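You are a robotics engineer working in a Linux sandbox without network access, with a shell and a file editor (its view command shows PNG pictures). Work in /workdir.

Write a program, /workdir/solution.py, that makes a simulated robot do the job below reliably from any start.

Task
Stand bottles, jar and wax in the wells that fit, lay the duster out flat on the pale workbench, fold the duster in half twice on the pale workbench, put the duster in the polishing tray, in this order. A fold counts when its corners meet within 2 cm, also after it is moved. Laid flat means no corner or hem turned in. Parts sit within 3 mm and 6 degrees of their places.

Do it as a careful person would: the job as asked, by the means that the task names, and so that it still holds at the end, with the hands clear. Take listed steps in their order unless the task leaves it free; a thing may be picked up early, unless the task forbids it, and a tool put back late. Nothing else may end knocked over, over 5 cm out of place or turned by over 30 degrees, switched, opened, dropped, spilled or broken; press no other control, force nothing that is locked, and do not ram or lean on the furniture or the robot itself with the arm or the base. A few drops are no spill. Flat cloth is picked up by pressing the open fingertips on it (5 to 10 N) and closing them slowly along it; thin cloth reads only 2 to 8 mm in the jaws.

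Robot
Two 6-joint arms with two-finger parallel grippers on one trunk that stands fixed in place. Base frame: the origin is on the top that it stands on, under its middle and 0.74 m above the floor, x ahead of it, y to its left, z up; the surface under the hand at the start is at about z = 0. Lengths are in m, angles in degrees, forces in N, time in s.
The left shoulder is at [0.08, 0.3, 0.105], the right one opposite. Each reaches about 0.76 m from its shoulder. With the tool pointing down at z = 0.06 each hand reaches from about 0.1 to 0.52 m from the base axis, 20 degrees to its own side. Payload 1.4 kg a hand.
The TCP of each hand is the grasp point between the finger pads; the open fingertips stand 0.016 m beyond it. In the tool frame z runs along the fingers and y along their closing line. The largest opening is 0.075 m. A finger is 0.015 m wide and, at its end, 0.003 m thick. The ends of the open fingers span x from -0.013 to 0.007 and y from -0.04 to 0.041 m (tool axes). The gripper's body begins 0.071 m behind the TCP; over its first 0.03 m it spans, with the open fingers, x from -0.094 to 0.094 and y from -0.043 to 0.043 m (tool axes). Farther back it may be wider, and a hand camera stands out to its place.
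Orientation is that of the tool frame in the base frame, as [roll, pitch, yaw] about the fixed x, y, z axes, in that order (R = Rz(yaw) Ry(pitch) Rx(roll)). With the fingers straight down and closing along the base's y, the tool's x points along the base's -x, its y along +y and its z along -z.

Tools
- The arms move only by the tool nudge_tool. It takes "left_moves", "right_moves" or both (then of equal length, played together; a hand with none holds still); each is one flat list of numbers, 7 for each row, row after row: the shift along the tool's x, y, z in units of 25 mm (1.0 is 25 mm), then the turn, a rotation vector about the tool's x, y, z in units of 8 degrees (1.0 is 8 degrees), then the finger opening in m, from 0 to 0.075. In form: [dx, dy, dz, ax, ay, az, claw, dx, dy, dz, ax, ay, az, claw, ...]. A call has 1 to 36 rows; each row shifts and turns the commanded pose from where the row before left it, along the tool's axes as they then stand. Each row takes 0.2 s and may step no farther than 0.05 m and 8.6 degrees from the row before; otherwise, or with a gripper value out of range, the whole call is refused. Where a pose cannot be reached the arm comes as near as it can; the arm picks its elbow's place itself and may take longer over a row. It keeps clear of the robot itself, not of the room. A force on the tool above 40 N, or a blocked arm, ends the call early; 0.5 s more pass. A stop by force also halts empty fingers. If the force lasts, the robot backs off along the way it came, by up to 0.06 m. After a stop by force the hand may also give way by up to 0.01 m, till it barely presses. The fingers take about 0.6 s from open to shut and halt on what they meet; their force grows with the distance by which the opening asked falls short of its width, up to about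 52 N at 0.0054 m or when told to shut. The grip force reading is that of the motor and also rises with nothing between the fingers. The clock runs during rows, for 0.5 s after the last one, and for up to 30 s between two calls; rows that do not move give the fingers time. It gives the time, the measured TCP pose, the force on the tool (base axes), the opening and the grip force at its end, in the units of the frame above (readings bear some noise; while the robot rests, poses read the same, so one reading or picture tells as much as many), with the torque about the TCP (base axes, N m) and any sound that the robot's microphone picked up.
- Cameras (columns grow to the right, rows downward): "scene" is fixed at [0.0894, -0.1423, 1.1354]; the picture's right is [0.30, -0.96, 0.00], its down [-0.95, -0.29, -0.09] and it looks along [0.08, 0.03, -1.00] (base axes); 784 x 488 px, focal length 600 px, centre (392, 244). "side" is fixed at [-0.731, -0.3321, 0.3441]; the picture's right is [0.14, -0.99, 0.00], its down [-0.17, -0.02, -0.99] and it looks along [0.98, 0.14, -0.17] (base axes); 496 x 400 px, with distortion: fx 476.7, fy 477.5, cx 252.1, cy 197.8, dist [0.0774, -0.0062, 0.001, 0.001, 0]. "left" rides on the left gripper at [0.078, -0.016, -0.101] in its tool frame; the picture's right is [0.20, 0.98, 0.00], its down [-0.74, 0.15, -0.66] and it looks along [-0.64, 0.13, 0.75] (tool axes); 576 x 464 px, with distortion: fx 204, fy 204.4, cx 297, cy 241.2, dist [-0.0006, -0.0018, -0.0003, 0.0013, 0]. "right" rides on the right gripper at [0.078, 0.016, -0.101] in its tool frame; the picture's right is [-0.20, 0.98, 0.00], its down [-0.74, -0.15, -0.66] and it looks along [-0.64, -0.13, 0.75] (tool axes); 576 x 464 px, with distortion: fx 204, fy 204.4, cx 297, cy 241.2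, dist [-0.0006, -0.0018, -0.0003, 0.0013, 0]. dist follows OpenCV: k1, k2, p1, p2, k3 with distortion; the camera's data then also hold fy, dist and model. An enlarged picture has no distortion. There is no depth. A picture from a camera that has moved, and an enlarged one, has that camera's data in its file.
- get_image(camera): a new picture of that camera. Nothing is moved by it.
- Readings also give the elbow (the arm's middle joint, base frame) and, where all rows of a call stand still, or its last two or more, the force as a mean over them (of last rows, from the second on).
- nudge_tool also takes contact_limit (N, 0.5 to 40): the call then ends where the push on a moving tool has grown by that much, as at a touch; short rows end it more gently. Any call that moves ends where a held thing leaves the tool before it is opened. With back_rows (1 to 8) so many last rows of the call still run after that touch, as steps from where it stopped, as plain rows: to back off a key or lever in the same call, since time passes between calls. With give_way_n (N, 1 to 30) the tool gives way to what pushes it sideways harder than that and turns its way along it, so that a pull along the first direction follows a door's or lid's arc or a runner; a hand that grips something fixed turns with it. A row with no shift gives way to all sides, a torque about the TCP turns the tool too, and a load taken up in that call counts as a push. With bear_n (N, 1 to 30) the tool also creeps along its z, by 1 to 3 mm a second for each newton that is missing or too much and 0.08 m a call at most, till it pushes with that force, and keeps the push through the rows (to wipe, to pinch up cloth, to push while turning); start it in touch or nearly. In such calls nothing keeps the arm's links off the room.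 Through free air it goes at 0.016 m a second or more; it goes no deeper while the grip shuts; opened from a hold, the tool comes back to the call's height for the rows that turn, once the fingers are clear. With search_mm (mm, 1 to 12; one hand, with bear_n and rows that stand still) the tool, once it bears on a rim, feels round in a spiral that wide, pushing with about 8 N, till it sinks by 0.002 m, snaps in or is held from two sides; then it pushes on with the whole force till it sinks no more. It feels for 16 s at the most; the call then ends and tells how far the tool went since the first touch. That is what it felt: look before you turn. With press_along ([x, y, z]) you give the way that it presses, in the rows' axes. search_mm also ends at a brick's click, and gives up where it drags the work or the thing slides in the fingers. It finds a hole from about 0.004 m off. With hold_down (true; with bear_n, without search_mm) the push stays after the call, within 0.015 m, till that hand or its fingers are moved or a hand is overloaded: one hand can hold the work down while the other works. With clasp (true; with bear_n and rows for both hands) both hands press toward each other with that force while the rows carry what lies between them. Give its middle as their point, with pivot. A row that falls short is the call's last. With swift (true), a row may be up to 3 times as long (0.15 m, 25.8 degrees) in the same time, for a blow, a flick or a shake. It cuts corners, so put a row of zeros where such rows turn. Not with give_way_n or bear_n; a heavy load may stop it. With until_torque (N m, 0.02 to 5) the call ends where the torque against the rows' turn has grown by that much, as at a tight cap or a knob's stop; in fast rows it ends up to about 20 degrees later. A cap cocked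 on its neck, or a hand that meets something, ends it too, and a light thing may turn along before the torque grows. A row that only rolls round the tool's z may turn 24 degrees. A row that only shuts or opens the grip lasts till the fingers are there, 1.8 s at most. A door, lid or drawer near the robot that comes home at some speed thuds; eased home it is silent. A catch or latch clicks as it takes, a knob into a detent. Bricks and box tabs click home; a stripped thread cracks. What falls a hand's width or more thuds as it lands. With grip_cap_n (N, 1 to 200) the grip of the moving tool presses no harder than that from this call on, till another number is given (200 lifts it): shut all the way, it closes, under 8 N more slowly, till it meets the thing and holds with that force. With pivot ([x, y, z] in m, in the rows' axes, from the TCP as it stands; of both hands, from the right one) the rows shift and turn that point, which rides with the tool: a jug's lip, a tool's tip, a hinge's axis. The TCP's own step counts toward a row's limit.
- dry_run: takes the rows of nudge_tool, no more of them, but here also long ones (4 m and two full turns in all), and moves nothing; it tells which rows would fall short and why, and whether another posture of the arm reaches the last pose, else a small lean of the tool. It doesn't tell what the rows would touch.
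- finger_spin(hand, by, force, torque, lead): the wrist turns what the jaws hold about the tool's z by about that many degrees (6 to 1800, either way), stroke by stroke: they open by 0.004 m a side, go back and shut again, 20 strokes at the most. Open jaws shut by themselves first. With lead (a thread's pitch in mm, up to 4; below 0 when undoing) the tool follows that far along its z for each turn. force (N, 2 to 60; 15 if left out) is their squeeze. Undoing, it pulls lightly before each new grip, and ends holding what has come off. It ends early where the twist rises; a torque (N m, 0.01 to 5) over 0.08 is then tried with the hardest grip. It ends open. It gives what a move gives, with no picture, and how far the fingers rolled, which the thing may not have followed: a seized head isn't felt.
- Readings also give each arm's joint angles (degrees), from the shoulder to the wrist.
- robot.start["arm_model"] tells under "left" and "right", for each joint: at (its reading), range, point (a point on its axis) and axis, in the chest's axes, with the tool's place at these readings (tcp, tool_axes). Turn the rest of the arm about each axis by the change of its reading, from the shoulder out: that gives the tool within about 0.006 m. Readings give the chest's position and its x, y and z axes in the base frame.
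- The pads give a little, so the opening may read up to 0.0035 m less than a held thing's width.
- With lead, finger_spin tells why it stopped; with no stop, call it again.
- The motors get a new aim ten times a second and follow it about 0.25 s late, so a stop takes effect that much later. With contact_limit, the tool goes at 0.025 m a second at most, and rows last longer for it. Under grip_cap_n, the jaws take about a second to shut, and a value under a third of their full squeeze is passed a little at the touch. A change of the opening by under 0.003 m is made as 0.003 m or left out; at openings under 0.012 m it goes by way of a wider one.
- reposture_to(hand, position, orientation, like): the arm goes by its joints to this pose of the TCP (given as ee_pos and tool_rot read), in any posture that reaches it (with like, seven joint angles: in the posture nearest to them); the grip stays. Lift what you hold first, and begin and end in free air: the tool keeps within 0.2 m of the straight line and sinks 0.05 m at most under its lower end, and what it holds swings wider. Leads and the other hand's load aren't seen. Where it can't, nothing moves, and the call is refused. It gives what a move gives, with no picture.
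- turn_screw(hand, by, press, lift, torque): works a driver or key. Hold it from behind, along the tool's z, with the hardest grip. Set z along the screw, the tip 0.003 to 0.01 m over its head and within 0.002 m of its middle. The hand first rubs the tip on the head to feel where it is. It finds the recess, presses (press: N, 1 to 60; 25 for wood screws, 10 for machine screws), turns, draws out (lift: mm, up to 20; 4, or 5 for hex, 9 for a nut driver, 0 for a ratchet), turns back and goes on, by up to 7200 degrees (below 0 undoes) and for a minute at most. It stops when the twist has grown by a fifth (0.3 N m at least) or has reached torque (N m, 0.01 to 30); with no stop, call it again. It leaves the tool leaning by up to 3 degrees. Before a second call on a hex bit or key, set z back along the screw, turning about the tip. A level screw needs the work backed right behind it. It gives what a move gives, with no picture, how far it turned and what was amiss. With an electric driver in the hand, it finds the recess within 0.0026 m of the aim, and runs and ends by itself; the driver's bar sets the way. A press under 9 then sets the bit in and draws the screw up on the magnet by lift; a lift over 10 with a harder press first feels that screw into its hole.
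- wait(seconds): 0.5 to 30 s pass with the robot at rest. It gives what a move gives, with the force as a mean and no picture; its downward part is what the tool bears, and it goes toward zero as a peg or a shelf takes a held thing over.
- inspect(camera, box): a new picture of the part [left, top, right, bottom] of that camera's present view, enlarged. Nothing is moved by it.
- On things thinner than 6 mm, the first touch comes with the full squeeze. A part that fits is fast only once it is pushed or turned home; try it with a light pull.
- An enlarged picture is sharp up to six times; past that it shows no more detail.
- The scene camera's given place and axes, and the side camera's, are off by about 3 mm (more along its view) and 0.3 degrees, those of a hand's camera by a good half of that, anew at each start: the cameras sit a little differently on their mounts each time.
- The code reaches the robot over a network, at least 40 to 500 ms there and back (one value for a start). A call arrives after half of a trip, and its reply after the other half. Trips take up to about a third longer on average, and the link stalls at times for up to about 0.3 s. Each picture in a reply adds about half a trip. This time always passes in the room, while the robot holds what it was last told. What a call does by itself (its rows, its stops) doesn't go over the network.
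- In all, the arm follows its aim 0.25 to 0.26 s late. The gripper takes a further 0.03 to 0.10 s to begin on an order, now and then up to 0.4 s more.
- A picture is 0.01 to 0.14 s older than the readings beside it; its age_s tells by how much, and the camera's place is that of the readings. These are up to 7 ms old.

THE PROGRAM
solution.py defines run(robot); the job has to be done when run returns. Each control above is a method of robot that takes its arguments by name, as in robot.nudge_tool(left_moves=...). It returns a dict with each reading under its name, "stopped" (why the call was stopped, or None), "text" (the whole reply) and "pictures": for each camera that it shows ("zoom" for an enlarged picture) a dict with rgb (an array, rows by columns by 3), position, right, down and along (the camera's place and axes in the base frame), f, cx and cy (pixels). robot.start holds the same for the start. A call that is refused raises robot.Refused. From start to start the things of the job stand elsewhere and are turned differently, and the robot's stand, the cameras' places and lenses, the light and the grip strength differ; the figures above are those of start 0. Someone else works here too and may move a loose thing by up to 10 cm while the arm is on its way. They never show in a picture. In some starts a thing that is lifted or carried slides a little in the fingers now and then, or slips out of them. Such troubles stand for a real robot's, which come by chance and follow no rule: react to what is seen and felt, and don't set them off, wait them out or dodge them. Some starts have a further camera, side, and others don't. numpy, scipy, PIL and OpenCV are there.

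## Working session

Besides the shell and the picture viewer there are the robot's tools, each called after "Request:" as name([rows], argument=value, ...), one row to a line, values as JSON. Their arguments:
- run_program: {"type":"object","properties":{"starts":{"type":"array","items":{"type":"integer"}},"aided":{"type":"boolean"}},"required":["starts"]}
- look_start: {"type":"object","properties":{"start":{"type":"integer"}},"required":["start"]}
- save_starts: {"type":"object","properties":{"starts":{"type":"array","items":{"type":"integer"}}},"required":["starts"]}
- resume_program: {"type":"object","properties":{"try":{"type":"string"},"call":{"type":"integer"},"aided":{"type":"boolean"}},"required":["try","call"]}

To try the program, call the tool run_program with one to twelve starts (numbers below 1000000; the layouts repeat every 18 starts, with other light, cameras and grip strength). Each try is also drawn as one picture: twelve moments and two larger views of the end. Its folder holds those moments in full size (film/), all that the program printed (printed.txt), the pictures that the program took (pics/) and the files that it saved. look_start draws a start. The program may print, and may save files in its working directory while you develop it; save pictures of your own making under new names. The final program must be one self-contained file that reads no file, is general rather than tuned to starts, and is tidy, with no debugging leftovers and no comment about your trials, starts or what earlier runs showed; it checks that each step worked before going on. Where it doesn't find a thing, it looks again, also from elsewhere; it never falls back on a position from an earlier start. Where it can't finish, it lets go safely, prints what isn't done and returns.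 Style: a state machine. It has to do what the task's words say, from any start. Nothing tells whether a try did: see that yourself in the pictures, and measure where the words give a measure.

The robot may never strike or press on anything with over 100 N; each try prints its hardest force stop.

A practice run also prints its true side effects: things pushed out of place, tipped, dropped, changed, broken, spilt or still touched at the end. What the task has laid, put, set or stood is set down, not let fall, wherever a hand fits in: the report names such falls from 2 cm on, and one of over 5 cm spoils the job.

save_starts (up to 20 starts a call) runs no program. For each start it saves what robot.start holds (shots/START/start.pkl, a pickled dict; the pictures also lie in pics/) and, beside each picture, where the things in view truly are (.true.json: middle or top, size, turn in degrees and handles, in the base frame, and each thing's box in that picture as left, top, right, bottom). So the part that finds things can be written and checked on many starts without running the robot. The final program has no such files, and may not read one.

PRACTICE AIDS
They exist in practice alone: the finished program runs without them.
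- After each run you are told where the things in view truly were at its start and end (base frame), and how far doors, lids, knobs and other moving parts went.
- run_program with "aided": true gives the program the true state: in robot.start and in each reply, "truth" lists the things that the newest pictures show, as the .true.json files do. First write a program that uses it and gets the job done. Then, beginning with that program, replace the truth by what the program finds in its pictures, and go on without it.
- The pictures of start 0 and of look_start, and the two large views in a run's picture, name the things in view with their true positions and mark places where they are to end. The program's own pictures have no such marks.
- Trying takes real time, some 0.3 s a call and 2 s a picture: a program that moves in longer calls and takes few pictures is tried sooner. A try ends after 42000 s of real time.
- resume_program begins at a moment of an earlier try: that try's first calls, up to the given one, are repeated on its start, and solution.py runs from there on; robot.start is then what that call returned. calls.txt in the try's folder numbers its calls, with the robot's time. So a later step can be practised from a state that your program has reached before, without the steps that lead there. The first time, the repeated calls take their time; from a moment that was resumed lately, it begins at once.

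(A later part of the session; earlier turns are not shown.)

```bash
cd /workdir; cat parts/60_cloth.py; cat parts/70_hands.py
```

```text
# ------------------------------------------------------------ seeing the duster

SIDE = 0.356


class Tip:
    """A pointed place of the duster's outline, with the directions of its two flanks."""

    def __init__(self, index, place, rays):
        self.index, self.place, self.rays = index, place, rays
        self.inward = heading(rays[0] + rays[1])
        self.angle = abs(wrap(heading(rays[0]) - heading(rays[1])))


class Stretch:
    """A fairly straight part of the outline between two tips, and how well it lies along the weave."""

    def __init__(self, ends, outward, bulge, along_weave):
        self.ends, self.outward, self.bulge, self.along_weave = ends, outward, bulge, along_weave
        self.length = dist(ends[0].place, ends[1].place)
        self.middle = (ends[0].place + ends[1].place) / 2
        self.merit = (min(self.length, 0.34) / 0.1 + 2 * along_weave - bulge / 0.02
                      - sum(abs(tip.angle - 90) for tip in ends) / 60 - max(self.length - 0.37, 0) / 0.03)


class Outline:
    """The duster as one picture shows it, laid out on the bench."""

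    def __init__(self, cam, grid, searched, blocked, level=0.003):
        self.grid, places = grid, grid.places()
        self.rgb, seen = grid.picture(cam, level)
        self.seen = seen & (sample(blocked, project(cam, np.dstack([places, 0 * seen]))) == 0)
        cloth = (yellower_than_wood(self.rgb, self.seen) > 0.23) & seen & searched
        labels, _ = ndimage.label(ndimage.binary_opening(cloth, iterations=2))
        self.mask = ndimage.binary_fill_holes(labels == 1 + np.argmax(np.bincount(labels.ravel(), minlength=2)[1:]))
        self.share = self.mask.sum() * grid.cell ** 2 / SIDE ** 2
        if self.share < 0.015:
            raise Setback("the duster is not to be seen")
        contour = max(cv2.findContours(self.mask.astype(np.uint8), cv2.RETR_EXTERNAL, cv2.CHAIN_APPROX_NONE)[0], key=len)
        self.rim = grid.place(contour[:, 0, ::-1])
        self.cells = places[self.mask]
        self.middle = self.cells.mean(0)
        self.depth = ndimage.distance_transform_edt(self.mask) * grid.cell
        self.clear = ndimage.binary_erosion(self.seen, iterations=int(0.008 / grid.cell))
        self.in_view = grid.read(self.clear, self.rim)

    def tips(self):
        """The outline's pointed places that lie in plain view."""
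        disc = np.hypot(*(np.indices((41, 41)) - 20)) * self.grid.cell < 0.025
        angles = 360 * self.grid.read(cv2.filter2D(self.mask.astype(np.float32), -1, disc / disc.sum()), self.rim) - 8
        tips = []
        for k in np.flatnonzero((angles == ndimage.minimum_filter1d(angles, 31, mode="wrap")) & (angles < 145) & self.in_view):
            flanks = [self.rim[(k + way * np.arange(5, 28)) % len(self.rim)] for way in (1, -1)]
            middles = [flank.mean(0) for flank in flanks]
            rays = [np.linalg.svd(flank - middle)[2][0] for flank, middle in zip(flanks, middles)]
            rays = [ray * np.sign(ray @ (middle - self.rim[k])) for ray, middle in zip(rays, middles)]
            apex = middles[0] + rays[0] * np.linalg.lstsq(np.transpose(rays), middles[1] - middles[0], rcond=None)[0][0]
            if all(dist(self.rim[k], tip.place) > 0.015 for tip in tips):
                tips.append(Tip(k, apex if dist(apex, self.rim[k]) < 0.007 else self.rim[k], rays))
        return tips

    def weave(self):
        """For each cell, the strength of the red check line through it times e to the 4i(its heading)."""
        red = tints(self.rgb, 1.2)[1]
        xx, xy, yy = (cv2.Sobel(red, cv2.CV_32F, 2 - k, k, ksize=5) for k in (2, 1, 0))
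        bend = (xx - yy + 2j * xy)[self.mask]
        strength = np.minimum(abs(bend), np.maximum(-(xx + yy)[self.mask], 0)) * (self.depth[self.mask] > 0.006)
        return np.maximum(strength - 2 * np.median(abs(bend)), 0) * np.exp(2j * np.angle(bend))

    def stretches(self):
        weave, found = self.weave(), []
        for a, b in itertools.permutations(self.tips(), 2):
            along, length = unit(b.place - a.place), dist(a.place, b.place)
            across = np.array([-along[1], along[0]])
            bulge = abs((np.roll(self.rim, -a.index, 0)[:(b.index - a.index) % len(self.rim) + 1] - a.place) @ across).max()
            if length > 0.11 and bulge < 0.06:
                run, depth = ((self.cells - a.place) @ np.column_stack([along, across])).T
                lines = weave[(run > 0) & (run < length) & (abs(depth) < 0.06)]
                match = (lines.sum() * np.exp(-4j * np.radians(heading(along)))).real / (abs(lines).sum() + 1e-9)
                found.append(Stretch((a, b), across * np.sign((a.place - self.middle) @ across), bulge, match))
        return found

    def check_line(self, a, b, reach):
        """Points on the straight red line that runs within reach of the way from a to b, and how clearly it shows."""
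        offsets, shares = np.outer(np.arange(-reach, reach, 0.001), toward(heading(b - a) + 90)), np.linspace(0, 1, 30)[:, None]
        tried = ((a + offsets)[:, None, None] * (1 - shares) + (b + offsets)[:, None] * shares).reshape(-1, 30, 2)
        redness = np.sort(sample(tints(self.rgb, 0.8)[1], self.grid.index(tried)[..., ::-1] + 0.5))[:, :22].mean(1)
        return tried[redness.argmax()], redness.max() - np.median(redness)

    def crease(self, a, b):
        """How dark the furrow is that runs near the way from a to b."""
        light = sum(tints(self.rgb, 1.0)[:2])
        band = np.linspace(a, b, 20)[:, None] + np.linspace(-0.025, 0.025, 35)[:, None] * toward(heading(b - a) + 90)
        return np.median(self.grid.read(ndimage.grey_closing(light, 13) - light, band).max(1))

    def edge_from(self, place, inward):
        """Where the cloth begins on a line through a place near its edge."""
        line = place + np.arange(-0.02, 0.03, 0.001)[:, None] * inward
        return line[self.grid.read(self.mask, line).argmax()]

    def spot(self, tip, yaw, width):
        """The place nearest to a tip where both open fingers come down on cloth, or None."""
        near = self.cells[np.linalg.norm(self.cells - tip.place, axis=1) < 0.06]
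        soles = np.array([side * width / 2 * toward(yaw + 90) + end * 0.005 * toward(yaw) for side in (-1, 1) for end in (-1, 1)])
        near = near[self.grid.read(self.depth, near[:, None] + soles).min(1) > 0.008]
        return near[np.linalg.norm(near - tip.place, axis=1).argmin()] if len(near) else None


def crossing(*lines):
    """Where two lines cross, each fitted to some points of a rim."""
    sides = []
    for points in lines:
        dx, dy, x, y = cv2.fitLine((1000 * points).astype(np.float32), cv2.DIST_L1, 0, 0.01, 0.01).ravel()
        sides.append(vec(-dy, dx, (dy * x - dx * y) / 1000))
    x, y, scale = np.cross(*sides)
    return vec(x, y) / (scale or 1e-9)


class Sheet:
    """The four-sided figure that fits an outline best, and how far the outline strays from it."""

    def __init__(self, outline):
        self.rim = rim = outline.rim[outline.in_view] if outline.in_view.any() else outline.rim
        box = cv2.minAreaRect(rim.astype(np.float32))
        self.size, corners = np.array(box[1]), cv2.boxPoints(box).astype(float)
        for _ in range(2):
            sides = [self.beside(a, b, 0.08 * dist(a, b), 0.92 * dist(a, b)) for a, b in zip(corners, np.roll(corners, -1, 0))]
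            corners = np.array([crossing(sides[k - 1], sides[k]) for k in range(4)])
        self.corners, following = corners, np.roll(corners, -1, 0)
        self.lengths = np.linalg.norm(following - corners, axis=1)
        self.midpoints, self.middle = (corners + following) / 2, corners.mean(0)
        border = corners + (following - corners) * np.linspace(0, 1, 100)[:, None, None]
        gaps = np.linalg.norm(border[:, :, None] - rim, axis=3)
        missing = gaps.min(2) * outline.grid.read(outline.clear, border)
        self.stray, self.side_gap = max(gaps.min((0, 1)).max(), missing.max()), missing[17:83].max()
        self.shown = outline.in_view.mean()

    def beside(self, a, b, first, last):
        """The rim's points beside a part of the line from a to b."""
        run, off = (self.rim - a) @ unit(b - a), (self.rim - a) @ toward(heading(b - a) + 90)
        near = self.rim[(run > first) & (run < last) & (abs(off) < 0.04)]
        return near if len(near) > 10 else np.array([a, b])

    def points(self):
        """For each corner, the point in which its two flanks would meet, and by how much the cloth falls short of that."""
        points = [crossing(*(self.beside(self.corners[k], self.corners[k - j], 0.032, 0.085) for j in (1, 3))) for k in range(4)]
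        return [(point, np.linalg.norm(self.rim - point, axis=1).min()) for point in points]

    def ends(self, way):
        """The midpoints of the two opposite sides that lie hindmost and foremost in a direction."""
        k = np.argmin(self.midpoints @ way)
        return self.midpoints[k], self.midpoints[k - 2]

    def fits(self, long, short, under, over, stray):
        """Whether it is a rectangle of these sides, within so much under and over, and the outline keeps to it."""
        excess = np.sort(self.lengths) - [short, short, long, long]
        return bool(excess.min() > -under and excess.max() < over and self.stray < stray)


def outline_in(room, cam, low, high, cell=0.0015, level=0.003):
    """The outline of the duster within a rectangle of the bench, or None."""
    grid = Grid(low, high, cell)
    cells = np.dstack([grid.places(), np.full(grid.shape, level)]).reshape(-1, 3)
    behind = [hidden_by(cells, cam["position"], t.foot, t.radius + 0.007, t.height + 0.004) for t in room.tray.containers]
    searched = ((cells[:, 0] < room.front + 0.04) & ~np.any(behind, 0)).reshape(grid.shape)
    blocked = room.arm_mask(cam) if cam["position"][2] > OVERHEAD else finger_mask(cam["rgb"])
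    try:
        return Outline(cam, grid, searched, blocked, level)
    except Setback:
        return None


def search_duster(room):
    """The duster's rough outline, sought over all the bench: from above, past the arms, then with the hand cameras."""
    rig, bench = room.rig, ((-0.1, -0.9), (0.75, 0.9), 0.004, 0.015)

    def views():
        yield rig.picture("scene")
        room.clear_view(np.vstack([patch((0.1, y - 0.15), (0.45, y + 0.15)) for y in (-0.55, 0.55)]))
        yield rig.picture("scene")
        for y, arm in itertools.product((0.55, 0.1), rig.arms):
            yield look_at(room, arm, patch((0.1, arm.side * y - 0.15), (0.45, arm.side * y + 0.15)))

    for cam in views():
        outline = outline_in(room, cam, *bench)
        if outline:
            return outline
    raise Setback("the duster is not to be seen")


def see_duster(room, low, high, level=0.003, enough=1.0):
    """The duster's outline, or enough of it, from an enlarged picture of where it should lie, or else of where it is found."""
    rig, low, high, points = room.rig, vec(low), vec(high), patch(low, high)
    for _ in range(3):
        room.clear_view(points)
        cam = rig.close_up("scene", rig.scene, patch(low - 0.03, high + 0.03))
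        room.survey(cam)
        outline = outline_in(room, cam, low - 0.03, high + 0.03, level=level)
        if outline and outline.in_view.mean() >= enough:
            return outline
        rim = (outline or search_duster(room)).rim
        low, high = rim.min(0) - 0.04, rim.max(0) + 0.04
        points = np.column_stack([rim + 0.15 * (rim - rim.mean(0)), np.zeros(len(rim))])[::len(rim) // 60 + 1]
        if outline and not in_picture(rig.scene, project(rig.scene, points)).all():
            break
    arm = rig.arms[0 if rim[:, 1].mean() > 0 else 1]
    other = outline_in(room, look_at(room, arm, patch(low, high)), low - 0.03, high + 0.03, level=level)
    if other and (other.in_view.mean() >= enough or not outline):
        return other
    if not outline:
        raise Setback("the duster is not to be seen")
    return outline

# ---------------------------------------------------------- handling the duster

HOVER, ELBOW_EASY, HEM_DEPTH, LAYER, NO_CLOTH = 0.05, 38, 0.032, 0.001, 0.00015


class Pinch:
    """A way to pinch cloth: where the open fingertips come down, and the hand's drift in closing.

    With a step, the finger toward which the hand drifts stands that much higher than the other. With a twist, the
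    hand turns about the vertical as it drifts.
    """

    def __init__(self, arm, spot, yaw, lean, width, drift=(0, 0), step=0.0, twist=0.0):
        self.arm, self.spot, self.yaw, self.lean, self.width = arm, spot, yaw, lean, width
        self.R, self.drift, self.step, self.twist = attitude(yaw, lean), vec(drift, 0), step, twist
        self.end = spot + self.drift[:2]

    def pose(self, height=0.0, closed=0.0):
        """The tool's pose with the fingertips at a height and closed by a share of the way."""
        roll = np.degrees(self.step / max(self.width * (1 - closed), 0.02))
        R = rot_z(closed * self.twist) @ rot(roll * np.cross(unit(self.drift), UP)) @ self.R
        return vec(self.spot, height) + closed * self.drift - R @ FINGERTIP, R

    def postures(self):
        """Joint angles and openings: hovering, set down, and shut."""
        return [(self.arm.joints_for(*self.pose(z, closed)), self.width * (1 - closed)) for z, closed in ((HOVER, 0), (0, 0), (0, 1))]

    def balls(self):
        return [self.arm.spheres(q, width) for q, width in self.postures]


def closing(width, end=0.0, pace=0.004, dwell=1):
    """Openings, row by row, for pressing, then closing slowly; the last bit is one step, as the gripper needs."""
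    return [width] * 10 + list(np.arange(width, max(end, 0.013) - 0.0005, -pace).repeat(dwell)) + [end] * (1 if end else 4)


def downward(pinches):
    """The way down in the axes of the hands that make these pinches."""
    return unit(sum(pinch.R.T @ -UP for pinch in pinches)).tolist()


class Hands:
    """Pinching, carrying and laying cloth with one arm or both."""

    def __init__(self, room):
        self.room, self.rig = room, room.rig

    def holders(self):
        return [arm for arm in self.rig.arms if arm.holding]

    def pinches(self, arm, spot, yaw, width, drift=(0, 0), twist=0.0):
        """The pinches on a spot that an arm can make, by their lean about the closing line, upright first."""
        leans = sorted(range(-45, 46, 5), key=abs)
        return filter(self.can_make, (Pinch(arm, spot, yaw, lean, width, drift, twist=twist) for lean in leans))

    def can_make(self, pinch):
        room, soles = self.room, pinch.spot + np.outer([-0.5, 0, 0.5], pinch.width * toward(pinch.yaw + 90))
        return (not room.tray.in_the_way(soles) and all(slack(q) > 3 for q, _ in pinch.postures)
                and all(room.clearance(pinch.arm, q, w, touching=True, others=False) > 0.004 for q, w in pinch.postures))

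    @staticmethod
    def hem_pinch(arm, outline, place, inward, yaw, layers):
        """The upright pinch that has one finger on the bench and one on the cloth, and stands the edge up between them."""
        width = HEM_DEPTH + 0.009
        spot = outline.edge_from(place, inward) + (HEM_DEPTH - width / 2) * inward
        for lean in sorted(range(-12, 13, 3), key=abs):
            pinch = Pinch(arm, spot, yaw, lean, width, inward * width / 2, layers * LAYER)
            if slack(arm.joints_for(*pinch.pose(0.022))) > 3:
                return pinch
        raise Setback(f"the {arm.name} hand cannot stand upright on the duster")

    @staticmethod
    def apart(both):
        return all(ball_gap(a, b) > 0.028 for a, b in itertools.product(*(pinch.balls for pinch in both)))

    def together(self, left, right):
        """Of the pinches open to the two hands, the most upright two that keep the arms apart, or None."""
        return next(filter(self.apart, sorted(itertools.product(left, right), key=lambda both: sum(p.lean ** 2 for p in both))), None)

    def come_down(self, pinches):
        """Bring the open fingertips to just above the cloth."""
        rig, arms = self.rig, [pinch.arm for pinch in pinches]
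        for pinch in pinches:
            self.room.make_way(pinch.arm, [q for q, _ in pinch.postures])
        for pinch in pinches:
            self.room.travel(pinch.arm, pinch.postures[0][0], pinch.width)
        rig.settle(arms, [pinch.pose(HOVER) for pinch in pinches], 0.004)
        if rig.follow(arms, [[pinch.pose(0.025) for pinch in pinches]], step=0.015):
            raise Setback("the fingers met something on their way down")
        rig.settle(arms, [pinch.pose(0.025) for pinch in pinches])
        rig.follow(arms, [[pinch.pose(0.007) for pinch in pinches]], step=0.008, contact_limit=15)

    def take(self, pinches):
        """Press the open fingertips on the cloth and close them slowly."""
        self.come_down(pinches)
        self.gather(pinches)

    def gather(self, pinches):
        width, by_hem = pinches[0].width, pinches[0].step
        self.stroke(pinches, closing(width, pace=0.0031, dwell=2) if by_hem else closing(width), 8 if by_hem else 7)
        self.clamp(pinches, 0.014 if by_hem else 0.008)

    def clamp(self, pinches, lift):
        """Squeeze with the full force, lift a little, and check that there is cloth between the fingers."""
        rig, arms = self.rig, [pinch.arm for pinch in pinches]
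        rig.hold(arms, rows=2, grip_cap_n=40)
        rig.rise(arms, lift, grip_cap_n=200)
        for arm, pinch in zip(arms, pinches):
            arm.attitude, arm.holding = (pinch.yaw, pinch.lean), arm.reading("width") > NO_CLOTH
        if not all(arm.holding for arm in arms):
            self.undo(pinches)
            rig.rise(arms, 0.04)
            raise Setback("a pinch took no cloth")

    def press(self, pinches, shares, widths, force):
        """Bear on the bench while the hands go through shares of their drift, with these openings."""
        arms = [pinch.arm for pinch in pinches]
        heights = [(p + R @ FINGERTIP)[2] for p, R in (arm.aimed() for arm in arms)]
        paths = [[pinch.arm.joints_for(*pinch.pose(z, share)) for share in shares] for pinch, z in zip(pinches, heights)]
        return self.rig.play(arms, paths, widths, bear_n=force, press_along=downward(pinches))

    def stroke(self, pinches, widths, force):
        """Bear on the bench while the opening runs through the widths and the hands drift along."""
        widths = np.array(widths)
        for _ in range(4):
            if not self.press(pinches, 1 - widths / pinches[0].width, widths, force):
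                break
            widths = widths[abs(widths - np.mean([pinch.arm.reading("width") for pinch in pinches])).argmin():]

    def undo(self, pinches):
        """Undo pinches on the bench: the opening fingers spread the gathered cloth again."""
        width = pinches[0].width
        self.rig.follow([pinch.arm for pinch in pinches], [[pinch.pose(0.006, 1) for pinch in pinches]], step=0.008)
        self.stroke(pinches, [0.0] * 8 + list(np.arange(0.013, width, 0.004)) + [width] * 2, 5)
        for pinch in pinches:
            pinch.arm.holding = False

    def push(self, pinches, force):
        """Slide lying cloth under the open fingertips, as far as the pinches drift."""
        self.come_down(pinches)
        steps = np.linspace(0, 1, 3 + int(max(np.linalg.norm(pinches[0].drift) / 0.008, abs(pinches[0].twist) / 2)))
        self.press(pinches, vec([0] * 9, steps, 1, 1), None, force)
        self.rig.rise([pinch.arm for pinch in pinches], 0.04)

    def let_go(self, arms, width=0.03):
        self.rig.hold(arms, width, 2)
        for arm in arms:
            arm.holding = False
        self.rig.rise(arms, 0.04)

    def pose(self, arm, tip, roll, lean, liked=0):
        """The pose with the fingertips at a place whose outward pitch is nearest to the liked one."""
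        for pitch in sorted(range(-30, 100, 2), key=lambda pitch: abs(pitch - liked)):
            R = rot_z(arm.bearing(tip)) @ rot_y(-pitch) @ attitude(roll, lean)
            q = arm.joints_for(tip - R @ FINGERTIP, R)
            if slack(q) > 4 and q[2] > ELBOW_EASY and self.room.clearance(arm, q, 0.0, touching=True, others=False) > 0.004:
                return tip - R @ FINGERTIP, R
        raise Setback(f"the {arm.name} hand cannot get to {np.round(tip, 2)}")

    def course(self, arms, stations):
        """The arms' poses, a short way apart, through stations that give (x, y, z, yaw, lean) for each fingertip."""
        stops = np.array([[vec(at[:3], wrap(at[3] - arm.bearing(at)), at[4]) for arm, at in zip(arms, station)]
                          for station in stations])
        poses = []
        for last, move in zip(stops, np.diff(stops, axis=0)):
            count = int(1 + max(np.linalg.norm(move[:, :3], axis=1).max() / 0.05, abs(move[:, 3]).max() / 15))
            for k in range(1, count + 1):
                poses.append(self.poses(arms, last + move * k / count))
        return poses

    def poses(self, arms, stop):
        """Poses for (x, y, z, roll, lean) of each hand; two hands pitch as far as it takes to keep them apart."""
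        for pitch in range(0, 61, 6):
            poses = [self.pose(arm, at[:3], np.clip(at[3], -105, 105), at[4], pitch) for arm, at in zip(arms, stop)]
            if len(arms) == 1 or self.gap([arm.joints_for(*pose) for arm, pose in zip(arms, poses)]) > 0.025:
                return poses
        raise Setback("the arms would meet")

    def gap(self, joints, width=0.0):
        return ball_gap(*(arm.spheres(q, width) for arm, q in zip(self.rig.arms, joints)))

    def carry(self, arms, stations, step=0.03):
        paths = lines(arms, self.course(arms, [[vec(arm.tip(), arm.attitude) for arm in arms], *stations]), step, 6)
        if len(arms) == 1:
            self.room.make_way(arms[0], paths[0][::3])
        self.run(arms, paths)
        for arm, at in zip(arms, stations[-1]):
            arm.attitude = at[3:]

    def run(self, arms, paths, **options):
        stopped = self.rig.play(arms, paths, **options)
        for arm in arms:
            arm.holding = arm.holding and arm.reading("width") > NO_CLOTH
        if stopped or not all(arm.holding for arm in arms):
            raise Setback(stopped or "the duster slipped out of the fingers")

    def shake(self, arms, times):
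        """Jerk the hanging cloth up and down so that its tangles drop out."""
        poses = [arm.aimed() for arm in arms]
        drops = (0.06, 0.0) * times + (0.0,) * 4
        self.run(arms, [[arm.joints_for(p - drop * UP, R) for drop in drops] for arm, (p, R) in zip(arms, poses)], swift=True)
```

```bash
cd /workdir; cat dev/w.py; cat dev/t54.py; cat dev/ds.py; cat dev/f2.py; cat dev/sq.py; cat dev/sol_batch.py
```

```text
"""dev wrapper round the real program: logs, overlays, checkpoints"""
from h import *
import core
from core import *
import traceback
class G: redo=0; rec=None; job=None; t0=time.time(); stop=None; minutes=1e9
def log(*a):
    with open('log.txt','a') as f: print(G.rec.n if G.rec else '',*a,file=f)
def mm(a): return str(np.rint(1000*np.asarray(a,float)).astype(int).tolist()).replace(' ','')
def corners():
    d=G.rec.truth.get('duster',{}); return np.array(d.get('own_corners',np.zeros((4,3))))
def gaps():
    C=corners(); return [int(1000*dist(C[i],C[j])) for i,j in itertools.combinations(range(4),2)]
class QuietRec(Rec):
    def __getattr__(s,name):
        if name.startswith('__'): raise AttributeError(name)
        def call(**k):
            rep=getattr(s.r,name)(**k); s.n+=1; s.note(rep); s.last=rep
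            if s.save and name in('get_image','inspect'):
                c=list(rep['pictures'].values())[0]; f=f"v{s.n:04d}_{k['camera']}{'z' if name=='inspect' else ''}"
                cv2.imwrite(f+'.png',c['rgb'][...,::-1])
                json.dump({**{a:(b.tolist() if hasattr(b,'tolist') else b) for a,b in c.items() if a!='rgb'},'truth':rep.get('truth'),'r':s.readings},open(f+'.json','w'))
            if name in('nudge_tool','wait'):
                odd=[l for l in rep['text'].split('\n') if l.strip() and not l.startswith(('clock','left_','right_','chest','left joints','right joints','stops so far'))]
                odd=[l for l in odd if 'hardest press' not in l]
                if odd: log('   !',' | '.join(odd)[:260])
                s.readings={a:b for a,b in rep.items() if a.startswith(('left','right'))}
            return rep
        return call
def safe(hook,*a,**k):
    try:
        if hook: hook(*a,**k)
    except Exception as e: log('  HOOK',repr(e))
def wrap_fn(owner,name,after=None,before=None):
    f=getattr(owner,name)
    def g(*a,**k):
        safe(before,*a,**k)
        r=f(*a,**k)
        safe(after,r,*a,**k)
        return r
    g.__name__=name; setattr(owner,name,g)
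def overlay(o,*a,**k):
    d=G.rec.truth.get('duster',{}); g=o.grid; im=o.rgb[::-1,::-1,::-1].copy()
    def uv(q): i=g.index(q); return (int(g.shape[1]-1-i[1]),int(g.shape[0]-1-i[0]))
    for k,q in enumerate(d.get('own_corners',[])): cv2.circle(im,uv(q),3,(255,0,0),1); cv2.putText(im,str(k),uv(q),0,0.5,(255,0,0),1)
    for t in o.tips(): cv2.line(im,uv(t.place),uv(t.place+0.02*toward(t.inward)),(0,0,255),1)
    try: s=Sheet(o); fit=f'{mm(s.lengths)} stray {1000*s.stray:.0f} {mm([g for _,g in s.points()])} whole {int(s.shown==1)}'
    except Exception as e: fit=repr(e)
    G.last=(f'o{G.rec.n:04d}.png',im,uv); cv2.imwrite(G.last[0],im)
    log('see',mm(corners()),d.get('lies_open'),'top',d.get('top_z'),'share %.2f'%o.share,fit,gaps())
def note_take(H,P,*a,**k):
    C=corners(); log('take',*['HEM']*bool(P[0].step),[(p.arm.name[0],mm(p.spot),int(p.yaw),p.lean,'c%d:%d'%(np.linalg.norm(C[:,:2]-p.spot,axis=1).argmin(),1000*np.linalg.norm(C[:,:2]-p.spot,axis=1).min())) for p in P])
    if hasattr(G,'last'):
        f,im,uv=G.last
        for p in P:
            a,b=(uv(p.spot+k*p.width/2*toward(p.yaw+90)) for k in(1,-1)); cv2.line(im,a,b,(0,150,0) if p.arm.side>0 else (150,0,150),2)
        cv2.imwrite(f,im)
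def install():
    wrap_fn(core,'see_duster',overlay)
    wrap_fn(Hands,'take',lambda r,H,P,*a,**k:log('  widths',[p.arm.reading('width') for p in P]),note_take)
    wrap_fn(Spreader,'lay_outward',before=lambda s,p:log('  outward span %.3f turn %d'%(p.span,p.turn)))
    wrap_fn(Spreader,'lay_inward',before=lambda s,p,*g:log('  inward',*g,'span %.3f turn %d'%(p.span,p.turn)))
    wrap_fn(Errand,'run',before=lambda e:log('errand',e.thing.name,e.arm.name,e.lean,np.round(e.yaws),len(e.stops)))
    wrap_fn(Errand,'insert',lambda r,e:log('  insert',r,mm(e.arm.pose()[0]-e.pose(e.room.tray.well(e.thing),0)[0]),e.arm.reading('width')))
    wrap_fn(Container,'fit_top',lambda r,t,cam,l,top:log('  top',mm(r[0]-top[:2]),'%.2f'%r[1]) if cam['position'][2]<0.5 else 0)
    wrap_fn(core,'find_containers',lambda r,room:log('wells',[mm((t.foot-room.tray.well(t))[:2]) for t in room.tray.containers],mm(room.tray.middle),'%.0f'%room.tray.yaw))
    wrap_fn(core,'slide_tray',lambda r,room,g,*a:log('slid',mm(room.tray.middle),'%.0f'%room.tray.yaw,'front %.3f'%room.front))
    def peek(tag):
        def f(r,F,*a,**k):
            rig=F.rig; at=np.mean([a.tip() for a in rig.arms if a.tip()[2]<0.25 and (a.holding or a is F.far)] or [F.far.tip()],0)
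            pts=np.array([vec(at[:2]+[a*.13,b*.13],z) for a in(-1,1) for b in(-1,1) for z in(0,at[2]+0.03)])
            if 'side' in G.rec.start['pictures']: rig.close_up('side',G.rec.start['pictures']['side'],pts)
            else: rig.close_up('scene',rig.scene,pts)
            log(' ',tag,[a.reading('width') for a in rig.arms],[mm(a.tip()) for a in rig.arms],mm(corners()),gaps())
        return f
    wrap_fn(Folder,'grip_hem',peek('hem'))
    def mark(F,tag):
        if tag in('before','in','traced','shut'):
            F.far.hold(); G.rec.inspect(camera=F.far.name,box=[180,110,420,290]); C=corners(); k=np.argsort(np.linalg.norm(C-F.far.tip(),axis=1))[:2]
            log('   ',tag,[float(a.reading('width')) for a in F.rig.arms],mm(F.far.tip()),mm(C),'tool',mm((C[k]-F.far.tip())@F.far.pose()[1]),'d',mm(dist(*C[k])),max(gaps()))
            if tag in('before','shut') and 'side' in G.rec.start['pictures']: F.rig.close_up('side',G.rec.start['pictures']['side'],np.array([vec(F.far.tip()[:2]+[a*.06,F.side*b],z) for a in(-1,1) for b in(-.03,.15) for z in(0,.06)]))
        else: peek(tag)(0,F)
    Folder.mark=lambda F,tag:safe(mark,F,tag)
    wrap_fn(End,'tunnel',lambda r,e,cam:log('  tunnel',mm(r[0]),'corner',mm(r[1]),'h',mm(r[2]),'outer',mm(e.outer),mm(corners())))
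    wrap_fn(Folder,'lying_end',lambda r,F,e,*a:log('  lying',r[0] is not e,mm(r[0]),'%.1f'%r[1],'expected',mm(e),mm(corners())))
    wrap_fn(Folder,'closed_corner',lambda r,F,e:log('  closed',mm(r[0]),'expected',mm(e.inner),mm(corners())))
    wrap_fn(core,'corners_meet',lambda r,*a:log('  meet',r,max(gaps())))
    wrap_fn(Folder,'release',peek('released'),lambda F,*a:peek('laid')(0,F))
    wrap_fn(Hands,'push',before=lambda H,P,f:log('push',[(mm(p.spot),mm(p.drift[:2]),p.yaw,p.lean) for p in P]))
    wrap_fn(Spreader,'wipe',before=lambda s,p:log('wipe',p.arm.name[0],mm(p.spot),mm(p.end),int(p.yaw),p.lean))
    wrap_fn(Hands,'undo',before=lambda H,P:log('  undo',[float(p.arm.reading('width')) for p in P]))
    wrap_fn(Hands,'clamp',before=lambda H,P,l:log('  stroked',[float(p.arm.reading('width')) for p in P],[mm(p.arm.tip()) for p in P]))
    wrap_fn(Spreader,'toss',before=lambda *a:log('toss'))
    for name in STATES:
        def make(name,f=getattr(Job,name)):
            def g(job):
                G.job=job; rec=job.rig.robot; job.rig.robot=None
                pickle.dump((job,name,rec.n,rec.truth),open(f'ck{rec.n:04d}.pkl','wb')); job.rig.robot=rec
                log('==',name,'t=%.0f wall %.0f cpu %.0f'%(rec.clock,time.time()-G.t0,time.process_time()))
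                if name==G.stop or time.time()-G.t0>60*G.minutes and name in('spread_duster','park_tray','fetch_duster','stand_containers'): return 'done'
                if name=='return_tray' and time.time()-G.t0<60*G.redo:
                    log('redo'); return 'fetch_duster'
                try: return f(job)
                except Exception as e:
                    log('  XX',repr(e),'<',' < '.join(fr.name for fr in traceback.extract_tb(e.__traceback__)[::-1] if fr.name!='g')); raise
            g.__name__=name; return g
        setattr(Job,name,make(name))
def fresh(robot,stop=None,minutes=1e9,redo=0,**limits):
    G.minutes=minutes; G.redo=redo
    for k,v in limits.items(): STATES[k]=(v,STATES[k][1])
    G.rec=QuietRec(robot); G.stop=stop; install(); core.run(G.rec); log('end')
def load_job(robot,run,n):
    job,name,n,tr=pickle.load(open(f'/workdir/runs/{run}/ck{n:04d}.pkl','rb')); G.rec=job.rig.robot=QuietRec(robot,n); G.rec.truth=tr; G.job=job
    return job,name
def go(job,state,stop=None,**limits):
    """the program's own loop from a state on"""
    G.stop=stop; entered=dict.fromkeys(STATES,0)
    while state!='done':
        entered[state]+=1
        if entered[state]>limits.get(state,STATES[state][0]): log('limit',state); break
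        try: state=getattr(job,state)()
        except (Setback,G.rec.r.Refused) as t: job.let_go()
    log('end')
from smoke import *
import re
from ds import looks
P=pickle.load(open('/tmp/packets.pkl','rb'))
out=[]
for name,state,o,C in P:
    side=1 if (C[:,1].mean() if C.any() else 1)>o.middle[1] else -1
    out.append('%d%s'%(1000*max(dist(a,b) for a in C for b in C),'+' if is_packet(o) and corners_meet(o,side,state in('return_tray','fetch_duster')) else '-'))
print(*out)
class R:
    def __init__(s,cam): s.cam=cam; s.scene=cam
    def close_up(s,*a): return s.cam
def test(f,exp,side):
    F=Folder.__new__(Folder); cam=load(f); F.rig=R(cam); F.side=side; F.room=type('r',(),{'arm_mask':lambda s,c:(tints(c['rgb'],1)[0]<4.3).astype(np.uint8)})()
    t0=time.time(); c,y=F.lying_end(vec(exp),.175); print(f[14:],mm(c),y,'%.2fs'%(time.time()-t0),end=' ')
test('/workdir/runs/146_start44/pics/768_zoom.png',(.335,.07),1); print()
test('/workdir/runs/146_start45/pics/736_zoom.png',(.335,.07),1); print()
for d in sorted(glob.glob('/workdir/runs/1[2-4]*/log.txt')):
    for l in open(d):
        m=re.match(r'(\d+) +lying (\w+) (\S+) (\S+) expected (\S+) (\S+)',l)
        if m and eval(m[5])[0]>280 and os.path.exists(f:=d[:-7]+f'v{int(m[1]):04d}_scenez.png'):
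            C=np.array(eval(m[6])); test(f,np.array(eval(m[5]))/1000,int(np.sign(eval(m[5])[1]))); print('old',m[3],m[4],'true',C[np.argsort(C[:,2])[:2],:2].tolist())
"""offline outlines of a run's looks, with the true corners"""
from h import *
import core,re
from core import *
def looks(run,starts=None,lo=0,hi=2):
    for d in sorted(glob.glob(f'/workdir/runs/{run}_start*')):
        s=int(d.split('start')[1]); state=''
        if starts and s not in starts: continue
        for l in open(d+'/log.txt'):
            m=re.match(r'\d+ == (\w+)',l)
            if m: state=m[1]
            m=re.match(r'(\d+) see (\S+) (\S+) top (\S+) share (\S+)',l)
            f=m and f'{d}/v{int(m[1]):04d}_scenez.png'
            if m and lo<float(m[5])<hi and os.path.exists(f):
                cam=load(f); C=np.array(eval(m[2]))/1000; g=Grid((0.07,-0.45),(0.6,0.47),0.0015)
                try: o=Outline(cam,g,np.ones(g.shape,bool),np.zeros(cam['rgb'].shape[:2],np.uint8),0.01 if state=='return_tray' else 0.003)
                except Setback: continue
                yield f'{run}_{s}:{m[1]}',state,o,C
"""fold-2 results: offsets of the layers (bottom first) along the fold's run and along the end, from the bottom layer"""
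import sys,re,glob,os
import numpy as np
for d in sorted(d for r in sys.argv[1:] for d in glob.glob(f'/workdir/runs/{r}_start*')):
    if not os.path.exists(d+'/log.txt'): continue
    state=''; info={}
    for l in open(d+'/log.txt'):
        m=re.match(r'(\d+) == (\w+)',l)
        if m: state=m[2]
        m=re.match(r'(\d+) +shut \[(.*?)\] (\S+) (\S+) tool (\S+)',l)
        if m and state=='fold_again': info=dict(tool=m[5],w=m[2]); 
        m=re.match(r'(\d+) +lying (\w+) (\S+) (\S+) expected (\S+) (\S+)',l)
        if m:
            C=np.array(eval(m[6])); k=np.argsort(C[:,2])[:2]; info['seen']=m[2][0]+str((np.array(eval(m[3]))-C[k,:2]).tolist()).replace(' ',''); info['yaw']=float(m[4]); info['low']=k
        m=re.match(r'(\d+) +(laid|released) \[(.*?)\] \[(.*?)\] (\S+)',l)
        if m and state=='fold_again': info[m[2]]=np.array(eval(m[5]))
        m=re.match(r'(\d+) see (\S+) (\S+) top (\S+) share (\S+) (\S+) stray (\d+)',l)
        if m and 'released' in info and state in('press_fold','stow_duster','check_tray') and info.get('st')!=state:
            C=np.array(eval(m[2]),float); low=info['low']; side=np.sign(C[:,1].mean()) if state=='press_fold' else info['side']; info['side']=side
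            a=np.radians(info['yaw']) if state!='check_tray' else 0; along=np.array([np.cos(a),np.sin(a)]); ahead=side*np.array([-np.sin(a),np.cos(a)])
            if state=='press_fold': info['o']=np.argsort(C[:,2]+100*~np.isin(np.arange(4),low))
            o=info['o']; D=C[o]-C[o[0]]; g=max(np.linalg.norm(p-q) for p in C for q in C)
            print(d[14:],m[1],state[:4],'run',np.rint(D[1:,:2]@ahead).astype(int),'along',np.rint(D[1:,:2]@along).astype(int),'z',C[o,2].astype(int),'gap %d'%g,*([info.get('tool'),info['seen'],info['yaw']] if state=='press_fold' else []),m[6],'s'+m[7]); info['st']=state
"""compact sequence of the cloth stages"""
import sys,re
run=sys.argv[1]
for s in sys.argv[2].split(','):
    out=[]; last=None
    for l in open(f'/workdir/runs/{run}_start{s}/log.txt'):
        m=re.match(r'(\d+) see (\S+) (\S+) top (\S+) share (\S+) (\S+) stray (\d+) \S+ whole (\d) (.*)',l)
        if m:
            C=eval(m[2]); g=eval(m[9]); t=f"{m[1]}:{m[5][1:] if m[5][0]=='0' else m[5]}"
            if float(m[5])>0.9: t+=f"{m[6]}s{m[7]}z{max(c[2] for c in C)}"
            elif state in('fold_again',): t+=f"{m[6]}s{m[7]}g{sorted(g)[:2]}".replace(' ','')
            elif state in('press_fold','stow_duster','check_tray','return_tray'): t+=f"{m[6]}s{m[7]}g{max(g)}"
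            if m[8]=='0': t+='(part)'
            if t.split(':',1)[1]!=last: out.append(t)
            last=t.split(':',1)[1]
        m=re.match(r'\d+ == (\w+)',l)
        if m:
            state=m[1]
            if state not in('spread_duster','stand_containers','survey','calibrate'): out.append('<'+{'fold_again':'fold2','check_tray':'TRAY'}.get(state,state.split('_')[0])+'>')
        m=re.match(r'\d+ +(inward|outward) (True|False)? ?span (\S+)',l)
        if m: out.append({'True':'G','False':'i',None:'O'}[m[2]]+m[3][2:4])
        if re.match(r'\d+ take HEM',l): out.append('h')
        if re.match(r'\d+ +meet False',l): out.append('REJ')
        if re.match(r'\d+ redo',l): out.append('REDO')
        if re.match(r'\d+ toss',l): out.append('T')
        if re.match(r'\d+ wipe',l): out.append('W')
        m=re.search(r"XX \w+\('(.*?)'\)",l)
        if m and state!='stand_containers': out.append('X('+' '.join(m[1].split()[1:4])+')')
    print('##',s,' '.join(out))
import sys; sys.path.insert(0,'/workdir/dev')
import w
def run(robot): w.fresh(robot,minutes=62,redo=50)
```

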